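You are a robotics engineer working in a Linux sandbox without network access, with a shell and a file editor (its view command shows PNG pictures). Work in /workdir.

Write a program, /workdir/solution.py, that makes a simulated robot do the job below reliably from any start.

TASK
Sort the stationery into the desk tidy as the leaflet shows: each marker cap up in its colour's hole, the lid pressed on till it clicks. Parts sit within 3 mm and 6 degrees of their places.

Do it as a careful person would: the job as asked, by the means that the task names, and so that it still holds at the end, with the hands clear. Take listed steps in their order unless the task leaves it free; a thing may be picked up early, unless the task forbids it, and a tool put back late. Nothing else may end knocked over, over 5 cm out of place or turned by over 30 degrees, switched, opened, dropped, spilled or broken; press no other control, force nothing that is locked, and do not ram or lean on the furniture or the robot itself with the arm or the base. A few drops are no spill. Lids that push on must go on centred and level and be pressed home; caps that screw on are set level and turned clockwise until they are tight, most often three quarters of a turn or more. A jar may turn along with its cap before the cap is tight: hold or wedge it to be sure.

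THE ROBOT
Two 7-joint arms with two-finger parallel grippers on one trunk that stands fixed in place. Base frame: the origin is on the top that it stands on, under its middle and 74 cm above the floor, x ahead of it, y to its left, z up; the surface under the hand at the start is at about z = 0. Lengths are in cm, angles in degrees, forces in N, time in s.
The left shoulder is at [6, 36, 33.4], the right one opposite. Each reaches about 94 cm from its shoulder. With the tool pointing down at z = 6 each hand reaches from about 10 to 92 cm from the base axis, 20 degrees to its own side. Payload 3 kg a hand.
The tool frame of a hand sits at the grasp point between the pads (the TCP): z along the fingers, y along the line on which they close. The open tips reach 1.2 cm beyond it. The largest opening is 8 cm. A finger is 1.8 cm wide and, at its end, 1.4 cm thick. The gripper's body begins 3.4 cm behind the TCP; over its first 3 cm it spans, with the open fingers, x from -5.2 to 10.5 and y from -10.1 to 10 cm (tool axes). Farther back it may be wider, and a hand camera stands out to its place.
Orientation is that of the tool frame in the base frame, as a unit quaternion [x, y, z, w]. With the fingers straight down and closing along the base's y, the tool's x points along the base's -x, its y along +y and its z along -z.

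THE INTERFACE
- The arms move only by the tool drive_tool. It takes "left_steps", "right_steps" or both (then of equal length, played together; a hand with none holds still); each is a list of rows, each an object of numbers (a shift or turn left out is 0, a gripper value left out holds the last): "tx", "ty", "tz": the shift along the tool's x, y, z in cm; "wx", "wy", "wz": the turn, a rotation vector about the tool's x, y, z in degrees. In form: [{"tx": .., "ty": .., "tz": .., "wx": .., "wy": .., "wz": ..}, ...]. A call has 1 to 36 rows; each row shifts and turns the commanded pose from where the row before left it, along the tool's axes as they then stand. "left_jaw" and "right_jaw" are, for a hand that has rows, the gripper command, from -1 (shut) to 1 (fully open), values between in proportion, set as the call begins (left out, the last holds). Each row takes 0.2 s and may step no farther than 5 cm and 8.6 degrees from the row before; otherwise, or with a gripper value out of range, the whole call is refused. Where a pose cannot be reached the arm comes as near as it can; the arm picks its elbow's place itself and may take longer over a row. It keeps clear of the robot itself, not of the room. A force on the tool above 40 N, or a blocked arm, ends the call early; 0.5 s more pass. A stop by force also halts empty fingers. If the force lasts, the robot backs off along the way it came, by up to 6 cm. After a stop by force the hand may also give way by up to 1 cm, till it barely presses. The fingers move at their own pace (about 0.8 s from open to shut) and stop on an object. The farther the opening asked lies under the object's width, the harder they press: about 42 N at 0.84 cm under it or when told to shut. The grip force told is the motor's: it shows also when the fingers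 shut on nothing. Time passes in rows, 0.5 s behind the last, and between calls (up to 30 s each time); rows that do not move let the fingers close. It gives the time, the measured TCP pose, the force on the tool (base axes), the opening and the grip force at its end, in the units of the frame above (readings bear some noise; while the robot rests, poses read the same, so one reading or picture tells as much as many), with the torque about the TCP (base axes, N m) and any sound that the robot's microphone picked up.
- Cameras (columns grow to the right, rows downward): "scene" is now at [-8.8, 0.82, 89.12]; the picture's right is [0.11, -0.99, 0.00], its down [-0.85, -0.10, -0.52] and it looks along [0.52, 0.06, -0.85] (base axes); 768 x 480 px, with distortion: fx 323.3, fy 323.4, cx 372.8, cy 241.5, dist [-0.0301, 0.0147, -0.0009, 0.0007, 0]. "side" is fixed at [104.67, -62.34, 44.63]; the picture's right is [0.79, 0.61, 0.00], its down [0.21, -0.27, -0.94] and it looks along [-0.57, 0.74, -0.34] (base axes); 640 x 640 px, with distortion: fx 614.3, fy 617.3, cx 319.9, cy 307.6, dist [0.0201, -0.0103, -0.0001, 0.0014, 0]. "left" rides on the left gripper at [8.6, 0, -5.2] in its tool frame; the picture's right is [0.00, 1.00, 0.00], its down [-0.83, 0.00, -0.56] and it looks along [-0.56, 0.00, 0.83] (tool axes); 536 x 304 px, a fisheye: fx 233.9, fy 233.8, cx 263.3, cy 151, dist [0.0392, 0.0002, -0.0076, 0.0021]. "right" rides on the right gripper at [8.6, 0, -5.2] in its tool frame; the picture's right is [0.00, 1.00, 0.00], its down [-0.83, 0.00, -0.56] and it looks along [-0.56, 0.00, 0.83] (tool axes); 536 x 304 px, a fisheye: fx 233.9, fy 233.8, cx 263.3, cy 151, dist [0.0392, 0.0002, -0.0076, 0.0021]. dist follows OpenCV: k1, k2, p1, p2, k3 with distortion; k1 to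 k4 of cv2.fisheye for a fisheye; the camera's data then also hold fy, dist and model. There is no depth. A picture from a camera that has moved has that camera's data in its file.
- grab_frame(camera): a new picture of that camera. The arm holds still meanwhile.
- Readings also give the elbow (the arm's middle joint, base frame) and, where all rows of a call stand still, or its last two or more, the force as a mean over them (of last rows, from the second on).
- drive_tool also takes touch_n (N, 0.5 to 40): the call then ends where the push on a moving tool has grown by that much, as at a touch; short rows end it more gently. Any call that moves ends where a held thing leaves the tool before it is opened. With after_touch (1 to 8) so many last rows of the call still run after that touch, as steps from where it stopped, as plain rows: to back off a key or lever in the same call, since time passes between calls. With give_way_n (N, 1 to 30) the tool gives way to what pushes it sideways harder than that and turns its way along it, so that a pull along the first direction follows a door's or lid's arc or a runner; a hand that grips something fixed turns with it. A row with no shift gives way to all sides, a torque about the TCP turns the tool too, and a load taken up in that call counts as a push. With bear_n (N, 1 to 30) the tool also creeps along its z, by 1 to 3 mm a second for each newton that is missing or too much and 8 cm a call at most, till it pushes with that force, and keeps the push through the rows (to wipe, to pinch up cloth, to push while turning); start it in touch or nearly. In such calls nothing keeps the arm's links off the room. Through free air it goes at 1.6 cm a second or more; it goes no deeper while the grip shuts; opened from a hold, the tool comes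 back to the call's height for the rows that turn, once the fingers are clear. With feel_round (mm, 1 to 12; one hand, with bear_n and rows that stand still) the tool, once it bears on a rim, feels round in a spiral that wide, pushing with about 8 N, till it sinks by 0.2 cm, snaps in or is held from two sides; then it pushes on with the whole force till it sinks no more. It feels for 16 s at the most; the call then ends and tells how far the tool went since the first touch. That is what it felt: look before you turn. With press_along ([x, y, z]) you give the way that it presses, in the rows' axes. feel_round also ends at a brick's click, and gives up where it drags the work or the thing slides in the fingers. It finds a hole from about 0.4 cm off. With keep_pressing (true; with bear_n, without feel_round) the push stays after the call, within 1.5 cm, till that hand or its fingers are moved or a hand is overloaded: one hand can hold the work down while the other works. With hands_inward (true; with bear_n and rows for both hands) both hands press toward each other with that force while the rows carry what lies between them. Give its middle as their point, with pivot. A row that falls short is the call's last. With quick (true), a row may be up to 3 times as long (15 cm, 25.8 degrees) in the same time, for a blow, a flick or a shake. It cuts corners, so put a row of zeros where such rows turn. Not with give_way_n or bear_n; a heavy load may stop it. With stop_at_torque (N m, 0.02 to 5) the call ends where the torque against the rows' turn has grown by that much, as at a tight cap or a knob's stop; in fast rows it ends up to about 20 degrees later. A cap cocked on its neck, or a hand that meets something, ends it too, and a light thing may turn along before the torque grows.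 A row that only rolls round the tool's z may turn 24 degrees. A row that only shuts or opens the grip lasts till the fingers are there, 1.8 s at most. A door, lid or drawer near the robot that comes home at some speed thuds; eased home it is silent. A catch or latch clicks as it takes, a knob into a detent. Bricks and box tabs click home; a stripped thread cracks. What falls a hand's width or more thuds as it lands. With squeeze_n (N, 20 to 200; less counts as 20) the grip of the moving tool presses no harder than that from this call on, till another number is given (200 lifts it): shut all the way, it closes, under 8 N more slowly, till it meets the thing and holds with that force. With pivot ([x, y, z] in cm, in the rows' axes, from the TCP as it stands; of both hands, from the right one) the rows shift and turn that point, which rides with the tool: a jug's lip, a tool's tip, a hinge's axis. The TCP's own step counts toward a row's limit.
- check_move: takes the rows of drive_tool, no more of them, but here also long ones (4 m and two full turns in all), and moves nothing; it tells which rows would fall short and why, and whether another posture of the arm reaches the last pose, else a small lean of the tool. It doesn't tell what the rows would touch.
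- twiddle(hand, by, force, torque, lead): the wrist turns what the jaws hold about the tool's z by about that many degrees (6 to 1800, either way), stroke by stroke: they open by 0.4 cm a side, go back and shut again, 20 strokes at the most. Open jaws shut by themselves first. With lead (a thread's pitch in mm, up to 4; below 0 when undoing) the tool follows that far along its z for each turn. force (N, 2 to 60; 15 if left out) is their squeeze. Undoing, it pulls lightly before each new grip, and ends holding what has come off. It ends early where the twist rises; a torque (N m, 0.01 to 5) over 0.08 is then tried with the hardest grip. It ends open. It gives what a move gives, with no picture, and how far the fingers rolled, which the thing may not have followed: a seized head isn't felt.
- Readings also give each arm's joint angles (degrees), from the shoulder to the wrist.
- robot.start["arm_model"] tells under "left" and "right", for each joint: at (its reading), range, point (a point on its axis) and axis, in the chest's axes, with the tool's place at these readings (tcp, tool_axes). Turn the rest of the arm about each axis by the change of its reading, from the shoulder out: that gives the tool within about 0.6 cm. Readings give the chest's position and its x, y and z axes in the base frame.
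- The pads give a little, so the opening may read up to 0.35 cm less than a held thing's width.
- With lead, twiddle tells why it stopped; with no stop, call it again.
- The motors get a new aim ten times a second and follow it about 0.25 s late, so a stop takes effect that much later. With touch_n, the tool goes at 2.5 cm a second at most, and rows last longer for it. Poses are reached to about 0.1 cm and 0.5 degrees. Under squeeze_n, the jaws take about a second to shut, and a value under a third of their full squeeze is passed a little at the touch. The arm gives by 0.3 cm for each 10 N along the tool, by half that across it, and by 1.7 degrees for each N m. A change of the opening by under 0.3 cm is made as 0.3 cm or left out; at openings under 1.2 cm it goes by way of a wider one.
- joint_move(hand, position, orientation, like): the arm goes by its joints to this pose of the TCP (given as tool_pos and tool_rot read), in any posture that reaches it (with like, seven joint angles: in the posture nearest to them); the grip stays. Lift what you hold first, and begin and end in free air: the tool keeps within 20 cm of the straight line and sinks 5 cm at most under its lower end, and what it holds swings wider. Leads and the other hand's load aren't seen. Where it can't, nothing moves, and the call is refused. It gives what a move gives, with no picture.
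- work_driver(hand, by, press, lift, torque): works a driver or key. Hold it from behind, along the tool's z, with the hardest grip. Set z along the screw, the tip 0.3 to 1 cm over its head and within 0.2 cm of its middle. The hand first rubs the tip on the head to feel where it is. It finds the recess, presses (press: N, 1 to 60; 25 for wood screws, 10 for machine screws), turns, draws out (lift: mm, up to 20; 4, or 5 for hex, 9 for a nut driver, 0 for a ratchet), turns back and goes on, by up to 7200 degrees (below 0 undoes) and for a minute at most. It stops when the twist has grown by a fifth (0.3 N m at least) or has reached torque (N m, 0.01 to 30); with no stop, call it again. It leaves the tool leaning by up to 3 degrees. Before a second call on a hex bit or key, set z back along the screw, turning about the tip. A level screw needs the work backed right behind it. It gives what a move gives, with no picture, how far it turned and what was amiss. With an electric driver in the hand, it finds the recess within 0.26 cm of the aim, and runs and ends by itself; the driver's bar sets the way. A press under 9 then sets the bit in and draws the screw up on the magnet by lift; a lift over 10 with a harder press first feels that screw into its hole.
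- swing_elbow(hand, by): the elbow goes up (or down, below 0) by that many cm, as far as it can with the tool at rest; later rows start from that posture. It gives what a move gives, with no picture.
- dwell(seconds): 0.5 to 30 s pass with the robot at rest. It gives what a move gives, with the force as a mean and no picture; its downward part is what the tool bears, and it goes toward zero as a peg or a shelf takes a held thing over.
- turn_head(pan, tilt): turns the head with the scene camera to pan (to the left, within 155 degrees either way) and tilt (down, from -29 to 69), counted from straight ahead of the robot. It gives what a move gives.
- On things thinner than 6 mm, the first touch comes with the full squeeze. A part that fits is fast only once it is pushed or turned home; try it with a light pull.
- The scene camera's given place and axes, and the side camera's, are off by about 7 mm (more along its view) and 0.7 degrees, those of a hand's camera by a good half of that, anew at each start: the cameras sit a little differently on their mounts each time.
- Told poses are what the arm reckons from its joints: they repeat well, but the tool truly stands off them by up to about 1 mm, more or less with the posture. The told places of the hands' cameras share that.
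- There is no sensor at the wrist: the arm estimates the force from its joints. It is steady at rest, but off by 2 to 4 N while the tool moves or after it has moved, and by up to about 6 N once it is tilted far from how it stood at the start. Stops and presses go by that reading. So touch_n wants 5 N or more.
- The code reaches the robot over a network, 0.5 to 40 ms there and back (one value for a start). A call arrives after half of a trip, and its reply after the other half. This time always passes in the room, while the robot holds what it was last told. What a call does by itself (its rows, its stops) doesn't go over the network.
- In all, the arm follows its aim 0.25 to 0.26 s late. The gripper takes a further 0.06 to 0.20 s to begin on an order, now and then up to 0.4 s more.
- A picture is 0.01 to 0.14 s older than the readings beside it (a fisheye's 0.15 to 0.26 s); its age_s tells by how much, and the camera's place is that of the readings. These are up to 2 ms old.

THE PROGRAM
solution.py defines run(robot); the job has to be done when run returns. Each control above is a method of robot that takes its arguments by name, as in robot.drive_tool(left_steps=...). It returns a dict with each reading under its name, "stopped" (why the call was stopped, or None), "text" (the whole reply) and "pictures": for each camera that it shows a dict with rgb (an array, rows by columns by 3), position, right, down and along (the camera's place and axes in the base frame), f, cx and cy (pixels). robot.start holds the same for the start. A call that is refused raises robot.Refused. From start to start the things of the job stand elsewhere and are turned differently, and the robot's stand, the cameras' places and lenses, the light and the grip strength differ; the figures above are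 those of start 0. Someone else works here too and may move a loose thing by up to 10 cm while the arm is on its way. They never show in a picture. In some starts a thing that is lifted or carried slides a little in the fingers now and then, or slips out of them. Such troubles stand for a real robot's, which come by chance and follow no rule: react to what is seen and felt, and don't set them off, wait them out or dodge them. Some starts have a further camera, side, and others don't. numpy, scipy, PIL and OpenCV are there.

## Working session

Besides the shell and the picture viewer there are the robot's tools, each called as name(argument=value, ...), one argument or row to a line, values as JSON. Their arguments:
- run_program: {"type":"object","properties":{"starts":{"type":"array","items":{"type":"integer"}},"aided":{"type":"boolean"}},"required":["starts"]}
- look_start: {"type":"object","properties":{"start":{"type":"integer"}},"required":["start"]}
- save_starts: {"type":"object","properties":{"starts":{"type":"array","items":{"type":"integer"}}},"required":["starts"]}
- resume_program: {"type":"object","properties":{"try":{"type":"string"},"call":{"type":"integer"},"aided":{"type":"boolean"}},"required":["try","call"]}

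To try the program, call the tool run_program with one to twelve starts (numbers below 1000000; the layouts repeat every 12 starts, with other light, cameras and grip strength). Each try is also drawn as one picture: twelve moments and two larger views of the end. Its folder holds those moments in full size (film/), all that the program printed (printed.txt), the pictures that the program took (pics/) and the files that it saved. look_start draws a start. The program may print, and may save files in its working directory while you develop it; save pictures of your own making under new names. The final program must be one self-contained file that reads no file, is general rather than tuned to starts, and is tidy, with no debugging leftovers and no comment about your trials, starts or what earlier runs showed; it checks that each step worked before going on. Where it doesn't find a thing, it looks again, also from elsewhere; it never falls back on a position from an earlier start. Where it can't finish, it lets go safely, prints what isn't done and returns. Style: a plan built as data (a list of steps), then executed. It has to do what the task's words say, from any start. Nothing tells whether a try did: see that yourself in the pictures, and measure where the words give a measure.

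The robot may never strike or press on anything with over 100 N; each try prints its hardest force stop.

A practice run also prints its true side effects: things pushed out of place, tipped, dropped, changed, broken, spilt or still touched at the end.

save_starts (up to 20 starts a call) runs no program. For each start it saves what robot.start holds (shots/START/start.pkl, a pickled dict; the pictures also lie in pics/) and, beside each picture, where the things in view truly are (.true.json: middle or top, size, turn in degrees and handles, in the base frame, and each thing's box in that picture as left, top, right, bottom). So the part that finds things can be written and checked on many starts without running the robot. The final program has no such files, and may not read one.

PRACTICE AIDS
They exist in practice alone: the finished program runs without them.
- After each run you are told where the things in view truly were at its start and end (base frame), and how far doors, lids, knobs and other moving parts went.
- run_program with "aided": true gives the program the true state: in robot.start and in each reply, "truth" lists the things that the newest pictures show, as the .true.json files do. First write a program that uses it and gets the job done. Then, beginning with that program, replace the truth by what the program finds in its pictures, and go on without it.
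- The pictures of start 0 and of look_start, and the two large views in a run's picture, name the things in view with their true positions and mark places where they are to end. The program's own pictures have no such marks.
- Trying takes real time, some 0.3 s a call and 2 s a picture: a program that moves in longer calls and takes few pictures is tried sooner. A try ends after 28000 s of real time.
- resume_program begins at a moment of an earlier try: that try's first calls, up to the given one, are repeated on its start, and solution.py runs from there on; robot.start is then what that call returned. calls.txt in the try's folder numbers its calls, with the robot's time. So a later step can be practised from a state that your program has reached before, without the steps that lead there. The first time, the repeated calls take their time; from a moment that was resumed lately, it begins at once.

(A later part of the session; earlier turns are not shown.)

```bash
cd /workdir && cat src/25_vision.py
```

```text
# ---------------------------------------------------------------- pictures

BOARD, WALL = 0.9, 70.0
FLOORS = 0.0, BOARD, 1.9, 2.6  # the bench, the board, and the floors and tops of the low things on it
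BENCH, BEYOND = ((20, -45), (82, 68)), ((3, -60), (85, 68))
LANDMARKS = ("base", "case", "lid", "grid", "first memo block", "second memo block", "red marker", "green marker", "blue marker")
SURE, PLAIN, ENOUGH = 0.6, 0.8, 25  # the merits from which a fit is believed and is beyond doubt, and the count of edges
SHADE = (-0.07, 0.08, -0.24)
LOOKS = {  # middle and spread of log(red / green), log(blue / green) and log(brightness), taken against the wood
    "wood": ((0.03, -0.07, -0.1), (0.05, 0.07, 0.25)), "paper": ((-0.08, 0.2, 0.25), (0.05, 0.05, 0.2)),
    "brown": ((0.2, -0.2, -0.55), (0.08, 0.12, 0.25)),
    "frost": ((-0.2, 0.27, 0.24), (0.045, 0.04, 0.12)), "white": ((-0.16, 0.23, 0.45), (0.05, 0.04, 0.16)),
    "slate": ((-0.2, 0.28, -0.35), (0.05, 0.05, 0.25)), "soot": ((-0.12, 0.17, -1.4), (0.1, 0.14, 0.05)),
    "black": ((-0.15, 0.22, -1.15), (0.1, 0.12, 0.3)), "pink": ((0.3, 0.28, 0.1), (0.05, 0.04, 0.25)),
    "lime": ((-0.27, -0.37, -0.2), (0.05, 0.06, 0.25)), "red": ((0.75, 0.16, -0.3), (0.15, 0.07, 0.25)),
    "green": ((-0.8, -0.15, -0.35), (0.16, 0.1, 0.25)), "blue": ((-0.38, 0.88, -0.25), (0.1, 0.14, 0.25)),
}


class View:
    """One picture of a hand's camera. The camera stands at told @ hand.mount @ offset, with a known drift taken out of told."""

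    def __init__(self, picture, hand, drift=shift()):
        self.hand, self.tool, self.known_drift = hand, inverse(drift) @ hand.pose, drift
        axes = Rotation.from_matrix(np.transpose([picture["right"], picture["down"], picture["along"]]))
        self.told, self.offset = inverse(drift) @ frame(axes.as_matrix(), picture["position"]), np.eye(4)
        self.focal, self.centre = np.array([picture["f"], picture["fy"]]), np.array([picture["cx"], picture["cy"]])
        self.bend = np.r_[picture["dist"][3::-1], 1]
        image = cv2.GaussianBlur(np.asarray(picture["rgb"], np.float32), (0, 0), 0.6)
        height, width = image.shape[:2]
        self.field = cv2.circle(np.zeros((height, width), np.uint8), (width // 2, height // 2), int(0.47 * width), 1, -1)
        cv2.rectangle(self.field, (0, 0), (width - 1, height - 1), 0, 7)
        lens = inverse(self.tool) @ self.told @ hand.mount
        pixels = np.dstack(np.meshgrid(np.arange(1, width, 2), np.arange(1, height, 2)))
        parts = np.array([box(2.3, 10.3, (-10, -3.3)), *hand_boxes(hand.opening)[4:] + [[0], [0.15]]])
        covered = hidden(lens[:3, 3], apply(lens, 30 * self.rays(pixels.reshape(-1, 2))), parts).reshape(pixels.shape[:2])
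        self.open = self.field * cv2.resize(1 - covered.astype(np.uint8), (width, height), interpolation=cv2.INTER_NEAREST)
        red, green, blue = np.log(image + 8).transpose(2, 0, 1)
        self.tints = np.dstack([red - green, blue - green, (red + green + blue) / 3])
        warm, pale = self.tints[..., 0], self.tints[..., 1]
        woody = (warm > -0.1) & (warm < 0.4) & (pale < -0.1) & (pale > -0.8) & (green > 3.6)
        self.tints -= np.median(self.tints[woody], axis=0) if woody.sum() > 1000 else (0.15, -0.35, 4.7)
        self.image = image * 110 / np.median(image[woody] if woody.sum() > 1000 else image)

    @property
    def camera(self):
        return self.told @ self.hand.mount @ self.offset

    @property
    def drift(self):
        """Takes a pose in the room to the pose that the arm has to be told, near where it stood."""
        return self.known_drift @ self.told @ self.hand.mount @ inverse(self.camera)

    def nudge(self, twist):
        self.offset = self.offset @ from_twist(twist)

    def project(self, points):
        radius = np.hypot(points[..., 0], points[..., 1]) + 1e-9
        angle = np.minimum(np.arctan2(radius, points[..., 2]), 1.4)
        return points[..., :2] * (angle * np.polyval(self.bend, angle ** 2) / radius)[..., None] * self.focal + self.centre

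    def rays(self, pixels):
        flat, angles = (pixels - self.centre) / self.focal, np.linspace(0, 1.4, 50)
        angle = np.interp(np.linalg.norm(flat, axis=1), angles * np.polyval(self.bend, angles ** 2), angles)
        return np.c_[unit(flat) * np.sin(angle)[:, None], np.cos(angle)]

    def shows(self, pixels, shape=None):
        return sample(self.field if shape is FINGERS else self.open, pixels) > 0


def sample(image, pixels):
    if not pixels.size:
        return np.zeros(pixels.shape[:-1] + image.shape[2:])
    flat = pixels.reshape(len(pixels), -1, 2).astype(np.float32)
    values = cv2.remap(image, flat[..., 0], flat[..., 1], cv2.INTER_LINEAR, borderMode=cv2.BORDER_REPLICATE)
    return values.reshape(pixels.shape[:-1] + image.shape[2:])


def likeness(tints, colour):
    """How well tints fit a colour, in the light or in shade, from 0 to 1."""
    middle, scatter = np.array(LOOKS[colour], np.float32)
    off, shade = (tints - middle) / scatter, np.float32(SHADE) / scatter
    return np.exp(-np.maximum((off ** 2).sum(-1) - (off @ shade) ** 2 / (1 + shade @ shade) - 4, 0) / 8)


def facing_edges(shape, eye):
    """The edges of a shape that an eye (in the shape's frame) faces: points, ways, steps across both faces."""
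    point, way, one, across_one, other, across_other = (shape.edges[:, i:i + 3] for i in range(0, 18, 3))
    kind, radius = shape.edges[:, 18], shape.edges[:, 19:]
    ray = unit(eye - point)
    sees_one, sees_other = (ray * one).sum(1) > 0, (ray * other).sum(1) > 0
    keep = np.select([kind == CONVEX, kind == OUTLINE, kind >= SIDE], [sees_one | sees_other, sees_one != sees_other, True],
                     sees_one & sees_other)
    keep &= np.abs((ray * way).sum(1)) < 0.94
    aside = unit(np.cross(way, ray))
    out = np.cross(aside, way) * np.sqrt(np.maximum(1 - radius ** 2, 0)) + aside * radius
    band = (kind == BAND)[:, None]
    point = point + np.where(band, 0.84 * out, aside * radius)
    way = np.where(band, np.cross(way, out), way)
    plain = (sees_one & sees_other & (kind < SIDE))[:, None]
    return point[keep], way[keep], np.where(plain, [across_one, across_other], np.nan)[:, keep]


class Thing:
    """A thing in the room: it has a pose, or a grip (its pose in the tool frame) while a hand holds it."""

    def __init__(self, name, shape, hand=None, grip=None):
        self.name, self.shape, self.hand, self.grip = name, shape, hand, grip
        self.pose = self.parent = self.first_grip = self.origin = None

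    @property
    def middle(self):
        return apply(self.pose, self.shape.middle)

    @property
    def foot(self):
        return apply(self.pose, self.shape.hull)[:, 2].min()

    @property
    def stand(self):
        """Its pose without its place on the bench."""
        return shift(*-self.pose[:2, 3]) @ self.pose

    def like(self, pose):
        """Of the poses in which it looks as it does, the one that is turned most like the given one."""
        return min((self.pose @ spin for spin in self.shape.spins), key=lambda own: gap(own, pose)[1])

    def seen_from(self, view):
        if self.hand:
            tool = view.tool if self.hand is view.hand else self.hand.pose
            return inverse(view.told @ view.hand.mount) @ tool @ self.grip
        return inverse(view.camera) @ self.pose

    def pivot(self):
        """The frame in which it is nudged, seen from the thing: the tool's, or level through its middle."""
        return inverse(self.grip) if self.hand else inverse(self.pose) @ shift(*self.middle)

    def nudge(self, twist):
        if self.hand:
            self.grip = from_twist(twist) @ self.grip
        else:
            self.pose = shift(*self.middle) @ from_twist(twist) @ shift(*-self.middle) @ self.pose


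def spread(across, up, tilt, yaw):
    return np.r_[across, across, up, np.radians([tilt, tilt, yaw])]


MOUNT = spread(0.35, 0.35, 0.4, 0.4)
JITTER = spread(0.05, 0.05, 0.08, 0.08)
LEVEL = spread(0.35, 0.005, 0.05, 3)
FREE = spread(0.35, 0.25, 4, 3)
TUMBLED = spread(0.45, 0.5, 8, 5)


class Sight:
    """The edges of one thing in one picture, and how strong the picture's edges are to either side of each."""

    def __init__(self, view, thing, others, reach):
        self.view, self.thing, self.others = view, thing, others
        self.pose = thing.seen_from(view)
        point, way, across = facing_edges(thing.shape, inverse(self.pose)[:3, 3])
        pixel = view.project(apply(self.pose, point))
        along = unit(view.project(apply(self.pose, point + 0.05 * way)) - pixel)
        normal = along[:, ::-1] * (-1, 1)
        widths = ((view.project(apply(self.pose, point + across)) - pixel) * normal).sum(2)
        keep = self.in_sight(point) & ~(np.abs(widths) < 2.5).any(0)
        self.point, self.pixel, self.normal, along = point[keep], pixel[keep], normal[keep], along[keep]
        self.count = len(self.point)
        if self.count:
            seen = apply(self.pose, self.point)
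            self.slope = np.stack([((view.project(seen + 1e-3 * axis) - self.pixel) * self.normal).sum(1) / 1e-3
                                   for axis in np.eye(3)], 1)
            steps = np.arange(-reach - 1, reach + 1.1, 0.5)
            strip = (self.pixel[:, None, None] + steps[:, None, None] * self.normal[:, None, None]
                     + np.arange(-2, 3)[:, None] * along[:, None, None])
            profile = sample(view.image, strip).mean(2)
            self.steps, self.strength = steps[2:-2], np.linalg.norm(profile[:, 4:] - profile[:, :-4], axis=2) / 2

    def in_sight(self, points):
        seen = apply(self.pose, points)
        keep = self.view.shows(self.view.project(seen), self.thing.shape) & (np.linalg.norm(seen, axis=1) < 50)
        nearer = seen - 0.3 * unit(seen)
        for other in self.others:
            if keep.any() and (other is not self.thing or other.shape.hides_itself):
                back = inverse(other.seen_from(self.view))
                keep[keep] = ~hidden(back[:3, 3], apply(back, nearer[keep]), other.shape.boxes - [[0], [0.07]])
        return keep

    def lever(self, loose):
        """Pixels by which each edge moves for a twist of the thing, or else of the camera."""
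        pivot, sense = (self.thing.pivot(), 1) if loose is self.thing else (inverse(self.pose), -1)
        slope = sense * self.slope @ (self.pose @ pivot)[:3, :3]
        return np.c_[slope, np.cross(apply(inverse(pivot), self.point), slope)]

    def misses(self):
        """How far off the nearest edge of the picture lies for each, and how far that can be trusted."""
        before, at, after = self.strength[:, :-2], self.strength[:, 1:-1], self.strength[:, 2:]
        steps = self.steps[1:-1]
        merit = np.where((at >= before) & (at > after), np.minimum(at, 25) * np.exp(-1.4 * (steps / steps[-1]) ** 2), 0)
        best = np.arange(self.count), merit.argmax(1)
        miss = steps[best[1]] + 0.25 * (before - after)[best] / np.minimum((before - 2 * at + after)[best], -1e-6)
        trust = np.where(merit[best] > 0, np.clip((at[best] - 2) / 8, 0, 1), 0)
        return np.where(trust > 0, miss, 0), trust

    def colours(self):
        """The colour that each spot in sight should have, and how well it has it."""
        spots = self.thing.shape.spots
        facing = (unit(inverse(self.pose)[:3, 3] - spots[:, :3]) * spots[:, 3:6]).sum(1)
        spots = spots[self.in_sight(spots[:, :3]) & ((facing > 0.2) | (facing == 0))]
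        tints = sample(self.view.tints, self.view.project(apply(self.pose, spots[:, :3])))
        return [(spot[6], likeness(tint, COLOURS[int(spot[6])])) for tint, spot in zip(tints, spots)]


class Chart:
    """Pictures laid over each other on level planes, to find things from above."""

    CELL, LEVEL = 0.3, 0.6

    def __init__(self, views, low, high):
        self.views, self.layers = views, {}
        self.places = np.dstack(np.meshgrid(*(np.arange(a, b, self.CELL) for a, b in zip(low, high)), indexing="ij"))

    @classmethod
    def around(cls, views, point, reach=18):
        return cls(views, point[:2] - reach, point[:2] + reach)

    def layer(self, level, colour):
        """How well each place on a plane fits a colour or, with none, its edges by twice their angle."""
        if (level, colour) not in self.layers:
            points = np.dstack([self.places, np.full(self.places.shape[:2], level * self.LEVEL)])
            total, weights = 0, 0.1
            for view in self.views:
                seen = apply(inverse(view.camera), points)
                pixels = view.project(seen)
                weight = view.shows(pixels) * (30 / np.maximum(np.linalg.norm(seen, axis=2), 22)) ** 4
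                if colour:
                    value = likeness(sample(view.tints, pixels), colour)
                else:
                    along_x, along_y = np.gradient(sample(view.image, pixels), axis=(0, 1))
                    double = ((along_x + 1j * along_y) ** 2).sum(2)
                    value = double / (np.abs(double) + 30)
                total, weights = total + weight * value, weights + weight
            value = total / weights
            self.layers[level, colour] = [cv2.GaussianBlur(part.astype(np.float32), (0, 0), 0.9) for part in (value.real, value.imag)]
        return self.layers[level, colour]

    def candidates(self, shape, rest, count):
        """The likeliest poses of a shape that stands as given, at any place and heading."""
        point, way, _ = facing_edges(shape, apply(inverse(rest), [0, 0, 35]))
        point, way, normals = apply(rest, point), way @ rest[:3, :3].T, shape.spots[:, 3:6]
        spots = shape.spots[normals @ rest[2, :3] >= 0.45 * np.linalg.norm(normals, axis=1)]
        usable = np.flatnonzero((np.abs(way[:, 2]) < 0.9) & (point[:, 2] < rest[2, 3] + 10.5))
        if not len(usable):
            return []
        usable = usable[np.linspace(0, len(usable) - 1, 50).astype(int)]
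        reach = np.linalg.norm(point[:, :2], axis=1).max()
        border, size = int(reach / self.CELL) + 8, self.places.shape[:2]
        period = 360 / (shape.turns if lean(rest) < 1 else 1)
        yaws = np.linspace(0, period, int(period / min(10, 45 / reach)), endpoint=False)
        scores = np.zeros((len(yaws), size[0] + 2 * border, size[1] + 2 * border), np.float32)
        for score, yaw in zip(scores, yaws):
            def add(place, value, share):
                i, j = border - np.rint(place[:2] / self.CELL).astype(int)
                score[i:i + size[0], j:j + size[1]] += np.float32(share) * value

            spin = turn(Z, yaw)
            for place, (x, y, _) in zip(apply(spin, point[usable]), apply(spin, way[usable])):
                double = -complex(x, y) ** 2 / (x * x + y * y) / len(usable)
                for part, share in zip(self.layer(round(place[2] / self.LEVEL), None), (double.real, double.imag)):
                    add(place, part, share)
            for place, spot in zip(apply(spin @ rest, spots[:, :3]), spots):
                add(place, self.layer(round(place[2] / self.LEVEL), COLOURS[int(spot[6])])[0], 0.6 / len(spots))
        scores, found = scores[:, border:-border, border:-border], []
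        for _ in range(count):
            k, i, j = np.unravel_index(scores.argmax(), scores.shape)
            found.append((scores[k, i, j], shift(*self.places[i, j]) @ turn(Z, yaws[k]) @ rest))
            near = np.abs((yaws - yaws[k] + period / 2) % period - period / 2) < 30
            scores[near, max(i - 7, 0):i + 8, max(j - 7, 0):j + 8] = -1
        return found


class Room:
    """Where the things are, as far as the pictures have told."""

    def __init__(self):
        self.things = {name: Thing(name, shape) for name, shape in SHAPES.items()}

    def __getitem__(self, name):
        return self.things[name]

    def known(self):
        return [thing for thing in self.things.values() if thing.hand or thing.pose is not None]

    def riders(self, thing):
        """All that has been put into a thing."""
        return [rider for child in self.known() if child.parent is thing for rider in [child, *self.riders(child)]]

    def tidy(self):
        return [self["base"], *self.riders(self["base"])]

    @contextlib.contextmanager
    def as_one(self, thing):
        """Within this, a thing and its riders count as one piece; if that is lost, it is taken to stand as it stood."""
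        shape, before = thing.shape, thing.pose
        places = {rider: inverse(before) @ rider.pose for rider in self.riders(thing)}
        thing.shape = shape.joined([(rider.shape, place) for rider, place in places.items()])
        for rider in places:
            rider.pose = None
        yield
        thing.shape, thing.pose = shape, before if thing.pose is None else thing.pose
        for rider, place in places.items():
            rider.pose = thing.pose @ place

    def sights(self, views, things, reach):
        others = [thing for thing in self.known() if thing.name != "leaflet"]
        sights = [Sight(view, thing, others, reach) for view in views for thing in things if thing.hand in (None, view.hand)]
        return [sight for sight in sights if sight.count > 3]

    def support(self, thing, views):
        """The shares of a thing's edges and colours that the pictures bear out, and how many edges they show."""
        sights = self.sights(views, [thing], 3)
        if not sights:
            return 0.0, 0.0, 0
        miss, trust = np.hstack([sight.misses() for sight in sights])
        spots = np.reshape([spot for sight in sights for spot in sight.colours()], (-1, 2))
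        colours = [(spots[spots[:, 0] == colour, 1].sum() + 0.6) / ((spots[:, 0] == colour).sum() + 1) for colour in set(spots[:, 0])]
        return np.mean(np.minimum(2 * trust, 1) / (1 + (miss / 1.2) ** 4)), min(colours, default=0.6), len(miss)

    def catch(self, loose, doubt, views, things):
        """Move a thing or a view to where most edges meet edges of the pictures, up to some two doubts away."""
        sights = self.sights(views, things, 2)
        if not sights:
            return
        swing = np.linalg.norm(np.vstack([sight.lever(loose) for sight in sights]) * doubt, axis=1)
        sights = self.sights(views, things, np.clip(np.ceil(2.5 * np.percentile(swing, 80)), 4, 40))
        lever, steps = np.vstack([sight.lever(loose) for sight in sights]), sights[0].steps
        strength = np.vstack([sight.strength for sight in sights]).astype(np.float32)
        merit = np.maximum(strength - 0.7 * cv2.blur(strength, (15, 1)), 0)
        merit = cv2.GaussianBlur(merit / (merit + 4), (0, 0), sigmaX=1.5, sigmaY=1e-3)
        rows = np.arange(len(lever))[::1 + len(lever) // 400]
        dice = np.random.default_rng(0)
        tries = dice.normal(size=(3000, 6))
        for width in (0.3, 0.2, 0.12, 0.07, 0.04, 0.02):
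            column = np.clip(np.rint(2 * ((tries * doubt) @ lever[rows].T - steps[0])), 0, len(steps) - 1).astype(int)
            score = merit[rows, column].mean(1) - 0.004 * (tries ** 2).sum(1)
            best = tries[np.argsort(-score)[:int(100 * width) + 1]]
            tries = np.vstack([best, np.repeat(best, 1200 // len(best), 0)])
            tries[len(best):] += width * dice.normal(size=tries[len(best):].shape)
        loose.nudge(best[0] * doubt)

    def fit(self, doubts, views, things, reaches=(4, 3, 2)):
        """Fit things, views and cameras (each with how far it may be off) to the pictures' edges, by least squares."""
        columns = {loose: np.arange(6) + 6 * count for count, loose in enumerate(doubts)}
        stiffness = np.hstack(list(doubts.values())) ** -2
        total = np.hstack([to_twist(loose.offset) if loose in views else np.zeros(6) for loose in doubts])
        for reach in reaches:
            matrix, pull = np.diag(stiffness), -stiffness * total
            for sight in self.sights(views, things, reach):
                moving = [sight.thing, sight.view.hand] + ([] if sight.thing.hand else [sight.view])
                moving = [loose for loose in moving if loose in doubts]
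                if moving:
                    miss, trust = sight.misses()
                    weight = 3 * trust / (1 + (4 * miss / reach) ** 2) / (1 + sight.count / 100)
                    lever = np.hstack([sight.lever(loose) for loose in moving])
                    where = np.hstack([columns[loose] for loose in moving])
                    matrix[np.ix_(where, where)] += lever.T @ (lever * weight[:, None])
                    pull[where] += lever.T @ (weight * miss)
            step = np.linalg.solve(matrix, pull)
            total += step
            for loose, where in columns.items():
                loose.nudge(step[where])

    def calibrate(self, views, reaches):
        """Find how the cameras truly sit on the hands, from pictures of the open fingers and the known things."""
        mounts = {view.hand: MOUNT for view in views}
        doubts = {**mounts, **{thing: spread(0.6, 0.01, 0.05, 2) for thing in self.known()}, **{view: JITTER for view in views}}
        self.fit(doubts, views, self.known() + [hand.fingers for hand in mounts], reaches)

    def align(self, view, things, doubt, slack):
        """True the place of one picture's camera on things that stand still, if it shows enough of them."""
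        if sum(sight.count for sight in self.sights([view], things, 2)) > ENOUGH:
            self.catch(view, doubt, [view], things)
            self.fit({view: slack}, [view], things)

    def taken(self, thing):
        """Whether a thing's middle lies where another thing is known to be."""
        for other in self.known():
            if other is not thing and not other.hand and other.name != "holder":
                outline = other.shape.boxes if other.parent or other.name == "base" else np.array([[other.shape.middle, other.shape.half]])
                if box_distance(apply(inverse(other.pose), [thing.middle]), outline)[0] < 0.25:
                    return True
        return False

    def merit(self, thing, views):
        """How well the pictures bear out a thing's pose, from 0 to 1."""
        edges, colours, count = self.support(thing, views)
        return edges * min(1.0, colours / 0.6) * count / (count + 3)

    def upset(self, thing, views):
        """Whether the pictures show that a thing is no longer where it is taken to be."""
        edges, _, count = self.support(thing, views)
        return count > 30 and edges < SURE

    def refine(self, thing, views, doubt):
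        """Fit a thing from near where it is taken to be. Tells the merit."""
        self.catch(thing, doubt, views, [thing])
        self.fit({thing: doubt}, views, [thing])
        return self.merit(thing, views)

    def trials(self, thing, chart, stands, doubt):
        """The best fits of a thing on a chart, as (rank, merit, pose): where it is taken to be, and where it seems to be."""
        guesses = sorted((guess for stand in stands for guess in chart.candidates(thing.shape, stand, 6)), key=lambda guess: -guess[0])
        if thing.pose is not None:
            guesses.insert(0, (guesses[0][0] + 0.1, thing.pose))
        trials = []
        for likelihood, thing.pose in guesses:
            if len(trials) < min(3 + len(stands), 24) and not self.taken(thing):
                merit = self.refine(thing, chart.views, doubt)
                if doubt is TUMBLED:
                    merit = self.refine(thing, chart.views, FREE)
                if not self.taken(thing):
                    trials.append((merit + 0.5 * likelihood, merit, thing.pose))
        thing.pose = None
        return trials

    def search(self, thing, chart, stands, doubt):
        """Find a thing on a chart. Where it isn't found, its pose is None."""
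        _, merit, pose = max(self.trials(thing, chart, stands, doubt), key=lambda trial: trial[0], default=(0, 0, None))
        thing.pose = pose if merit > SURE else None
        return merit > SURE

    def hunt(self, thing, chart):
        """Where a thing may be on a chart, at rest or however it may have fallen: poses with their shapes, best first."""
        usual, fallen, trials, sites = SHAPES[thing.name], FALLEN[thing.name], [], []
        ways = [(usual, usual.rests, FLOORS, FREE), (fallen, fallen.rests, FLOORS, FREE), (fallen, fallen.attitudes(), (BOARD, 2.3), TUMBLED)]
        for thing.shape, rests, floors, doubt in ways:
            stands = [shift(z=z) @ rest for rest in rests for z in floors] + ([] if thing.pose is None else [thing.stand])
            trials += [(rank - 0.08 * (doubt is TUMBLED), pose, thing.shape)
                       for rank, merit, pose in self.trials(thing, chart, stands, doubt) if merit > SURE]
        for _, pose, shape in sorted(trials, key=lambda trial: -trial[0]):
            if all(np.linalg.norm(apply(pose, shape.middle) - apply(site, shape.middle)) > 2 for site, _ in sites):
                sites.append((pose, shape))
        return sites[:3]

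    def assign(self, things, chart, doubt, least):
        """Find several things that lie on the board, each at a site of its own, so that they fit best all told."""
        for thing in things:
            thing.pose = None
        sites, poses, ranks = [], {}, np.zeros((len(things), 4 * len(things)))
        for row, thing in enumerate(things):
            for rank, merit, pose in self.trials(thing, chart, [shift(z=BOARD) @ thing.shape.rests[0]], doubt):
                sites.append(apply(pose, thing.shape.middle)[:2])
                column = np.argmax(np.linalg.norm(sites - sites[-1], axis=1) < min(2.4, thing.shape.half[:2].min() + 1))
                if merit > least and rank > ranks[row, column]:
                    ranks[row, column], poses[row, column] = rank, pose
        for row, column in zip(*linear_sum_assignment(-ranks)):
            things[row].pose = poses.get((row, column))

    def rest(self, thing, views, floor=shift(z=BOARD), rests=None, favour=0.07):
        """Where a thing may as well be at rest on a floor as the way it was fitted, take it to be so. Tells the merit."""
        merit, fitted, shape = self.merit(thing, views), thing.pose, thing.shape
        stands = ((inverse(floor) @ fitted @ spin @ inverse(rest), rest) for rest in rests or shape.rests for spin in shape.spins)
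        stand, rest = min(stands, key=lambda pair: round(lean(pair[0]), 3))
        if lean(stand) < 14 and abs(stand[2, 3]) < 0.7:
            level = floor @ turn(Z, heading(stand)) @ rest
            thing.pose = shift(*(apply(fitted, shape.middle) - apply(level, shape.middle))[:2]) @ level
            if self.refine(thing, views, LEVEL) < merit - favour:
                thing.pose = fitted
        return self.merit(thing, views)

    def survey(self, above, aslant):
        """Find the things and true the cameras, from pictures of the whole bench."""
        views = above + aslant
        for hand in dict.fromkeys(view.hand for view in views):
            self.catch(hand, MOUNT * (1, 1, 1, 0, 0, 0), views, [hand.fingers])
        self.assign([self[name] for name in LANDMARKS], Chart(above, *BENCH), LEVEL, 0.3)
        self.calibrate(above, (8, 6, 4, 3))
        for view in aslant:
            self.align(view, self.known(), spread(0.5, 0.4, 0.3, 0.3), spread(3, 3, 1, 1))
        self.calibrate(views, (4, 4, 4, 3, 3, 2))
        self.assign([thing for thing in self.things.values() if len(thing.shape.edges)], Chart(views, *BENCH), FREE, SURE)
        for thing in self.known():
            self.rest(thing, views)
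        self.calibrate(views, (3, 2, 2))
        first, second = self["first divider"].pose, self["second divider"].pose
        if first is not None and second is not None:
            self["holder"].pose = shift(*(first + second)[:2, 3] / 2, BOARD) @ turn(Z, heading(first))

    def clearance(self, tool, opening, load=None, grip=None, skip=()):
        """The least distance from the gripper, with a load if given, to the things of the room."""
        bodies = [(tool, *hand_body(round(opening, 1)))]
        if load:
            bodies.append((tool @ grip, load.shape.boxes, load.shape.hull))
        least = 5.0
        for pose, boxes, hull in bodies:
            points = apply(pose, hull)
            least = min(least, WALL - points[:, 1].max())
            for thing in self.known():
                if not thing.hand and thing is not load and thing not in skip:
                    inside = apply(inverse(thing.pose), points)
                    near = (np.abs(inside - thing.shape.middle) < thing.shape.half + least + 1).all(1)
                    if near.any():
                        least = min(least, box_distance(inside[near], thing.shape.boxes).min(),
                                    box_distance(apply(inverse(pose) @ thing.pose, thing.shape.hull), boxes).min())
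        return least

    def distances(self, points, skip=None):
        """How far each point is from the nearest thing."""
        things = [thing for thing in self.known() if not thing.hand and thing is not skip]
        return np.min([WALL - points[:, 1], *(box_distance(apply(inverse(thing.pose), points), thing.shape.boxes) for thing in things)], 0)

    def elbow_room(self, points):
        """The least distance from the forearm and the wrist to the board and the things."""
        return min(self.distances(points).min(), points[:, 2].min() - BOARD) - 6.5

    def way_out(self, thing):
        """The short shift that takes a thing farthest from what lies round it."""
        def freedom(way):
            distances = self.distances(apply(way @ thing.pose, thing.shape.hull), thing)
            return np.minimum(distances, 4).mean() + min(distances.min(), 0)

        return max((shift(*apply(turn(Z, yaw), 2.5 * X)) for yaw in range(0, 360, 30)), key=freedom)
```

```bash
cd /workdir && cat src/30_chain.py src/35_hand.py src/40_plan.py
```

```text
# ---------------------------------------------------------------- the arms


class Chain:
    """The kinematics of one arm."""

    EASY = np.array([0.0, 15.0, 0.0, 105.0, 0.0, 70.0, -45.0])
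    STIFFNESS = np.array([0.4, 0.3, 1.0, 0.1, 0.5, 0.3, 0.05])

    def __init__(self, model, chest, sign):
        self.zero, self.plate = np.array(model["at"], float), -9.0 * sign
        self.low, self.high = np.array(model["range"], float).T
        self.points = apply(chest, model["point"])
        self.axes = unit(model["axis"]) @ chest[:3, :3].T
        self.tool = chest @ frame(Rotation.from_matrix(np.transpose(model["tool_axes"])).as_matrix(), model["tcp"])
        self.postures = {}

    def links(self, joints):
        """How each link has moved from where it stood in the model."""
        T, moved = np.eye(4), []
        for point, axis, angle in zip(self.points, self.axes, np.radians(joints - self.zero)):
            R = cv2.Rodrigues(axis * angle)[0]
            T = T @ frame(R, point - R @ point)
            moved.append(T)
        return np.array(moved)

    def pose(self, joints):
        return self.links(joints)[-1] @ self.tool

    def margin(self, joints):
        return np.minimum(joints - self.low, self.high - joints).min()

    def solve(self, goal, joints, rounds=60):
        """Easy joint angles for a pose of the tool, found from the given ones; None if there are none."""
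        for count in range(rounds):
            links = self.links(joints)
            now = links[-1] @ self.tool
            miss = np.r_[(goal[:3, 3] - now[:3, 3]) / 30, cv2.Rodrigues(goal[:3, :3] @ now[:3, :3].T)[0].ravel()]
            axes = np.einsum("kij,kj->ki", links[:, :3, :3], self.axes)
            points = np.einsum("kij,kj->ki", links[:, :3, :3], self.points) + links[:, :3, 3]
            J = np.c_[np.cross(axes, now[:3, 3] - points) / 30, axes].T
            over = np.maximum(joints - self.high + 25, 0) + np.minimum(joints - self.low - 25, 0)
            pull = -np.radians(self.STIFFNESS * (joints - self.EASY) + 8 * over)
            softness = 1 / (self.STIFFNESS + 8 * (over != 0) + 0.5)
            back = softness[:, None] * J.T @ np.linalg.inv(J * softness @ J.T + 1e-4 * np.eye(6))
            drift = softness * pull - back @ J @ (softness * pull) if count < rounds - 6 else 0 * pull
            if np.abs(miss).max() < 2e-3 and np.abs(drift).max() < 0.01:
                return joints
            step = np.degrees(back @ miss + drift)
            joints = np.clip(joints + step / max(1, np.abs(step).max() / 20), self.low + 2, self.high - 2)
        return None

    def effort(self, joints):
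        """How awkward a posture is: far from the easy one, near a joint's end, or reaching across the trunk."""
        across = max(0, abs(joints[0]) - 42) / 2.5
        return (self.STIFFNESS * (joints - self.EASY) ** 2).sum() / 1000 + max(0, 15 - self.margin(joints)) / 3 + across

    def posture(self, goal):
        """The easiest joint angles for a pose of the tool; None if it is out of reach."""
        key = goal.round(1).tobytes()
        if key not in self.postures:
            found = [self.solve(goal, np.array([0, 15, 0, 105, roll, 70, spin], float))
                     for roll, spin in ((0, -45), (0, 60), (0, -150), (80, 0), (-80, -45))]
            self.postures[key] = min((joints for joints in found if joints is not None), key=self.effort, default=None)
        return self.postures[key]

    def limbs(self, joints):
        """Points along the middle of the forearm, of the plate at its inner side, and of the wrist."""
        links = self.links(joints)
        elbow, wrist, flange = (apply(links[k], self.points[k]) for k in (3, 5, 6))
        plate = wrist + self.plate * links[5, :3, :3] @ self.axes[5]
        return np.vstack([np.linspace(elbow, wrist, 6), np.linspace(plate, (elbow + wrist) / 2, 4), np.linspace(wrist, flange, 3)])
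class Trouble(Exception):
    """Something went otherwise than meant; the step looks again and starts over."""


class Hand:
    """One arm with its gripper and its camera."""

    SQUEEZE, TOUCH = 25, 6

    def __init__(self, robot, side):
        self.robot, self.side, self.sign = robot, side, 1 if side == "left" else -1
        chest = frame(np.transpose(robot.start["chest axes"]), robot.start["chest position"])
        self.chain = Chain(robot.start["arm_model"][side], chest, self.sign)
        self.mount, self.load, self.grasp, self.clicked = np.eye(4), None, None, False
        self.fingers = Thing("fingers", FINGERS, self, np.eye(4))
        self.read(robot.start)
        self.lens = inverse(self.pose) @ View(robot.start["pictures"][side], self).told

    def read(self, reply):
        self.pose = frame(Rotation.from_quat(reply[self.side + "_tool_rot"]).as_matrix(), reply[self.side + "_tool_pos"])
        self.joints = np.array(reply[self.side + "_joint angles"], float)
        self.opening = reply[self.side + "_opening"]

    def call(self, control, **arguments):
        """Use one of the robot's controls. True if it ended at a touch that was asked for."""
        try:
            reply = control(**arguments)
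        except self.robot.Refused as refusal:
            raise Trouble(refusal) from None
        self.read(reply)
        heard = [line for line in reply["text"].splitlines() if line.startswith("heard")]
        self.clicked |= any("snap" in line or "click" in line for line in heard)
        if reply["stopped"] and "as much as was asked" not in reply["stopped"]:
            raise Trouble(reply["stopped"])
        return bool(reply["stopped"])

    def nudge(self, twist):
        self.mount = self.mount @ from_twist(twist)

    def picture(self, drift=shift()):
        return View(self.robot.grab_frame(camera=self.side)["pictures"][self.side], self, drift)

    def drive(self, poses, step=3.0, rest=1, opening=None, **options):
        """Go through poses in straight pieces. True if it ended at a touch that was asked for."""
        rows, at = [], self.pose
        for pose in poses:
            distance, angle = gap(at, pose)
            count = int(max(1, np.ceil(distance / step), np.ceil(angle / 8)))
            for ahead in [blend(at, pose, (k + 1) / count) for k in range(count)]:
                twist, at = to_twist(inverse(at) @ ahead), ahead
                rows.append(dict(zip(("tx", "ty", "tz", "wx", "wy", "wz"), [*twist[:3].tolist(), *np.degrees(twist[3:]).tolist()])))
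        rows += [{"tx": 0.0}] * rest
        if opening is not None:
            options[self.side + "_jaw"] = float(np.clip(opening / 4 - 1, -1, 1))
        return any(self.call(self.robot.drive_tool, **{self.side + "_steps": rows[first:first + 36]}, **options)
                   for first in range(0, len(rows), 36))

    def settle(self, pose):
        for _ in range(5):
            distance, angle = gap(self.pose, pose)
            if distance < 0.04 and angle < 0.3:
                return
            self.drive([pose if angle > 0.3 else frame(self.pose[:3, :3], pose[:3, 3])], step=1.5, rest=2)
        if distance > 0.3 or angle > 1.5:
            raise Trouble("the arm doesn't get to its pose")

    def feel(self, pose, step=0.25):
        """Go slowly toward a pose; True if something was touched on the way."""
        return self.drive([pose], step, rest=2, touch_n=self.TOUCH)

    def jaws(self, opening):
        self.drive([], rest=8 if opening == 0 else 6, opening=opening, squeeze_n=self.SQUEEZE)

    def holds(self):
        """Whether the fingers stand as far apart as the grasp is wide."""
        return abs(self.opening - self.grasp.width) < np.clip(self.grasp.width / 3, 0.12, 0.4)

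    def drop(self):
        """Note that the load is no longer held."""
        thing, self.load = self.load, None
        thing.pose, thing.hand = self.pose @ thing.grip, None

    def back_off(self, opening):
        self.jaws(opening)
        self.drive([self.pose @ shift(z=-2.5)], 0.8, rest=0)
        self.drive([self.pose @ shift(z=-4.5)], 2.0, rest=2)

    def repose(self, pose, joints):
        """Take another posture, high in free air."""
        orientation = Rotation.from_matrix(pose[:3, :3]).as_quat().tolist()
        self.call(self.robot.joint_move, hand=self.side, position=pose[:3, 3].tolist(), orientation=orientation, like=joints.tolist())

    def press(self):
        """Push along the fingers, harder and harder, till something clicks."""
        for force in (20, 30):
            if not self.clicked:
                self.drive([], rest=12, bear_n=force)
        if not self.clicked:
            self.drive([self.pose @ shift(z=1.3)], 0.05, touch_n=36)
        return self.clicked

    def aim(self, point, yaw, pitch, distance):
        """The pose of the tool that has a point in the middle of the picture."""
        camera = turn(Z, yaw) @ DOWN @ turn(Y, pitch) @ self.lens
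        return shift(*(np.asarray(point) - distance * camera[:3, 2] - camera[:3, 3])) @ camera @ inverse(self.lens)
# ---------------------------------------------------------------- the plan


@dataclass(frozen=True, eq=False)
class Grasp:
    pose: np.ndarray     # of the tool, in the thing's frame
    width: float = 0.0   # of the thing between the pads; with none, the shut fingertips are laid on it to slide it
    wide: float = 0.0    # the opening on the way in
    loose: float = 0.0   # the opening that lets go
    cost: float = 0.0
    direct: bool = True  # whether the thing may be set in so, without going to the other hand


@dataclass(frozen=True, eq=False)
class Step:
    stage: int           # steps of one stage may be done in any order
    thing: str
    parent: str          # what it goes into
    place: np.ndarray    # its pose in the parent's frame
    grasps: list
    entries: list        # the ways in that are tried in turn, each a list of poses in the frame of its place
    depth: float         # how far it has to be raised to be clear of what stands round its place
    fall: float = 0.0    # from how high it may be let go where the hand can't follow it down
    snug: bool = True    # whether its place holds it where it belongs once it is down
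    press: bool = False  # whether it is pressed till it clicks
    wary: bool = False   # whether it is looked at from three sides before it is taken
    sights: tuple = (shift(z=-4),)  # from where, in the tool's frame, the hand sees the place past what it holds
    weights: tuple = (1, 1, 1)  # how much an error along each axis counts: less where walls hold it and hide its ends
    recheck: int = 0     # a stage whose things are looked at again after this one


def from_above(places, yaws, *widths, cost=0.0):
    """Grasps with the tool pointing down; at a yaw of 0 it closes along the thing's y."""
    return [Grasp(shift(*place) @ turn(Z, yaw) @ DOWN, *widths, cost=cost + (place is not places[0])) for place in places for yaw in yaws]


def on_face(out, places, yaws):
    """The shut fingertips on the side of a thing that lies flat, to drag it."""
    return [Grasp(turn(Z, yaw) @ shift(out, *place) @ turn(Y, -90) @ turn(Z, roll), cost=2.0 * (place is not places[0]))
            for place in places for yaw in yaws for roll in QUARTERS]


def all_round(name, places, yaws, *widths, axis=Y, backs=(0, 0.5, 1), tilt=50):
    """Grasps for a fallen thing, from any side and closing along an axis; those up to a tilt from its top can set it in."""
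    shape, grasps = SHAPES[name], []
    for place, angle, flip, back in itertools.product(places, np.arange(0, 360, 22.5), (0, 180), backs):
        pose = shift(*place) @ turning(Y, axis) @ turn(Y, angle) @ turn(Z, flip) @ shift(z=-back)
        if all(apart((shape.boxes, shape.hull), hand_body(widths[1]), pose @ shift(z=-out)) > 0.15 for out in (0, 0.3, 0.6, 2, 4)):
            cost = 15 + 1.5 * back + 0.2 * np.linalg.norm(place - shape.middle) + abs(np.sin(np.radians(2 * angle)))
            grasps += [Grasp(turn(Z, yaw) @ pose, *widths, cost, lean(pose @ DOWN) < tilt) for yaw in yaws]
    return grasps


def straight(*offsets):
    """Ways in that go straight down, each this far beside the middle of the place."""
    return [[shift(*offset)] for offset in offsets]


def corner_first(half_x, half_y, depth, corners, beside=0.0):
    """Ways in on which one corner dips in with room to spare and slides out to the walls; then the thing is levelled."""
    ways = []
    for a, b in corners:
        corner = shift(a * half_x, b * half_y)
        tilt = corner @ turn(Y, 20 * a / half_x) @ turn(X, -20 * b / half_y) @ inverse(corner)
        stops = (-0.3, depth + 0.5, tilt), (-0.3, depth - 0.4, tilt), (0.17, depth - 0.4, tilt), (0.17, depth - 0.4, shift()), (0.07, 0, shift())
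        ways.append([shift(beside + a * out, b * out, z) @ pose for out, z, pose in stops])
    return ways


def tail_first(*offsets):
    """Ways in for a marker that may hang askew: its tail goes in beside the middle, then the hole sets it upright."""
    return [[shift(*offset, 9.6), shift(*offset, 7.5), shift(z=6), shift()] for offset in offsets]


def either_side(y, z):
    return shift(0, y, z), shift(0, -y, z)


HALF, QUARTERS, SPINS = (0, 180), (0, 90, 180, 270), np.arange(0, 360, 22.5)
POT = ([grasp for y in (3.63, -3.63) for grasp in from_above([(0, y, 8.0)], HALF, 0.3, 2.6, 1.6)]
       + [grasp for x in (3.63, -3.63) for grasp in from_above([(x, 0, 8.0)], (90, 270), 0.3, 2.6, 1.6)]
       + from_above([(0, 0, 8.0)], QUARTERS, 7.6, 8, 8, cost=4)
       + all_round("pot", [(x, 3.63, 8.3) for x in (0, 1, -1)], QUARTERS, 0.3, 2.6, 1.6)
       + all_round("pot", [(0, 0, 1), (2.7, 0, 3)], QUARTERS, 7.55, 8, 8, tilt=0))
GRID = (from_above([(0, 0, 3.95)], QUARTERS, 0.93, 3, 2.5) + all_round("grid", [(0, 0, 3.9)], (0, 90), 0.93, 3, 2.5)
        + all_round("grid", [(0, 0, 0.7), (2.4, 0, 0.7)], QUARTERS, 6.5, 7.8, 7.5, tilt=0))
MARKER = ([Grasp(turn(Z, spin) @ frame(np.transpose([Z, X, Y]), (0, -0.4, 11.35)), 1.65, 3.2, 2.2) for spin in SPINS]
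          + from_above([(0, 0, 12.9)], SPINS[::2], 1.65, 2.4, 2.2, cost=4) + on_face(2.05, [(0, 6.75), (0, 3), (0, 10.5)], SPINS)
          + all_round("red marker", [(0, 0, 11.35), (0, 0, 12.6)], SPINS[:8], 1.65, 2.4, 2.2, backs=(0.4, 0.75), tilt=95)
          + all_round("red marker", [(0, 0, z) for z in (1, 3, 5, 7, 9)], SPINS[:8], 1.65, 2.4, 2.2, backs=(0.4, 0.75), tilt=0))
CASE = ([grasp for y in (4.475, -4.475) for grasp in from_above([(0, y, 3.5)], HALF, 0.28, 2.4, 1.4)]
        + all_round("case", [(0, 4.475, 3.7)], HALF, 0.28, 2.4, 1.4)
        + all_round("case", [(0, 3.8, 2.3)], HALF, 4.6, 6, 5.6, axis=Z, tilt=0))
DIVIDER = (from_above([(0, 0, 3.5)], (90, 270), 0.2, 1.9, 1.3) + on_face(1.3, [(0, 1.95), (0, 0.8), (0, 3.1), (3, 1.95), (-3, 1.95)], HALF)
           + all_round("first divider", [(0, y, 3.3) for y in (0, 1.5, 2.8)], HALF, 0.2, 1.9, 1.3, axis=X, backs=(0.2, 0.6))
           + all_round("first divider", [(0, 3.3, 1.95)], HALF, 3.9, 5, 5, axis=Z, backs=(0.5, 1.05), tilt=0))
MEMO = (from_above([(0, 0, 2.05), (0, 1.8, 2.05), (0, -1.8, 2.05)], (90, 270), 5.05, 6.4, 6)
        + from_above([(0, 0, 2.05)], HALF, 7.55, 8, 8, cost=3) + from_above([(0, 0, 2.9)], QUARTERS)
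        + all_round("first memo block", [(0, 0, 1), (0, 2.6, 1)], HALF, 5.05, 6, 6, axis=X, backs=(0.5, 1))
        + all_round("first memo block", [(1.8, 2, 0.85), (1.8, -2, 0.85)], HALF, 1.7, 3, 3, axis=Z, backs=[0], tilt=0))
CLIP = (from_above([(0, -2.5, 1.5)], (90, 270), 4.05, 5.4, 5) + from_above([(0, 0, 1.2)], HALF, 7.0, 8, 8, cost=3)
        + from_above([(0, 0.9, 1.75)], HALF) + all_round("pink clip", [(0, -2.5, 0.8)], [0], 4.05, 5, 5, axis=X, backs=(0.5, 0.9)))
LID = from_above([(0, 0, 2.55)], HALF, 1.36, 3.2, 3) + all_round("lid", [(0, 0, 2.3)], [0], 1.36, 3.2, 3)

ROUND = straight((0, 0), (0, 0), (0, 0.2), (0, -0.2), (0.2, 0), (-0.2, 0), *(np.multiply(SIGNS, 0.2)))
INTO_HOLE = ROUND[:2] + tail_first((0, 0.35), (0, -0.35), (0.3, 0), (-0.3, 0), (0, 0.7), (0, -0.7))
INTO_SLOT = straight((0, 0)) + [way for count, beside in enumerate((0, 0.12, -0.12, 0, 0.25, -0.25))
                                for way in corner_first(1, 4.25, 4.2, [(0, (-1) ** count)], beside)]

PLAN = [
    Step(1, "pot", "base", shift(-11.8, 0, 1.0), POT, corner_first(3.75, 3.75, 0.8, SIGNS), depth=0.8),
    Step(2, "grid", "pot", shift(z=6.8), GRID, ROUND, depth=2.2, snug=False),
    *(Step(3, colour + " marker", "grid", shift(*HOLES[colour], -6.4), MARKER, INTO_HOLE, depth=13.6,
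           sights=(shift(z=-10) @ turn(Y, -30),), recheck=3) for colour in ("green", "blue", "red", "black")),
    Step(4, "case", "base", shift(5.2, 0, 1.0), CASE, corner_first(10.2, 4.6, 0.8, SIGNS), depth=0.8, wary=True,
         sights=either_side(7, -4)),
    *(Step(5, name, "case", shift(x, 0, 0.4), DIVIDER, INTO_SLOT, depth=4.2, fall=2.8, wary=True, weights=(1, 0.3, 1))
      for name, x in (("first divider", -3.76), ("second divider", 3.76))),
    Step(6, "first memo block", "case", shift(z=0.4), MEMO, ROUND, depth=4.2, fall=4.3, snug=False),
    Step(7, "second memo block", "case", shift(z=2.1), MEMO, ROUND, depth=2.5, fall=4.0, snug=False),
    Step(8, "pink clip", "case", shift(-6.9, 0, 0.4), CLIP, straight((0, -0.15), (0, 0)), depth=4.2, fall=4.8, snug=False),
    Step(8, "green clip", "case", shift(6.9, 0, 0.4), CLIP, ROUND, depth=4.2, fall=4.8, snug=False),
    Step(9, "lid", "case", shift(z=3.8), LID, ROUND, depth=0.8, press=True, sights=either_side(9, -4), recheck=3),
]

# Where each hand's camera looks at first: x, y from the middle of that hand's half, yaw, pitch, distance.
SURVEY = [(57, 15, 0, 30, 34), (57, 0, 0, 30, 34), (57, -13, 0, 24, 34), (52, -10, 60, 10, 26),
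          (51, -6, -85, 28, 25), (36, -12, -170, 0, 30), (46, 6, -170, 0, 28)]
HALVES = {"left": 33.0, "right": -7.0}
```

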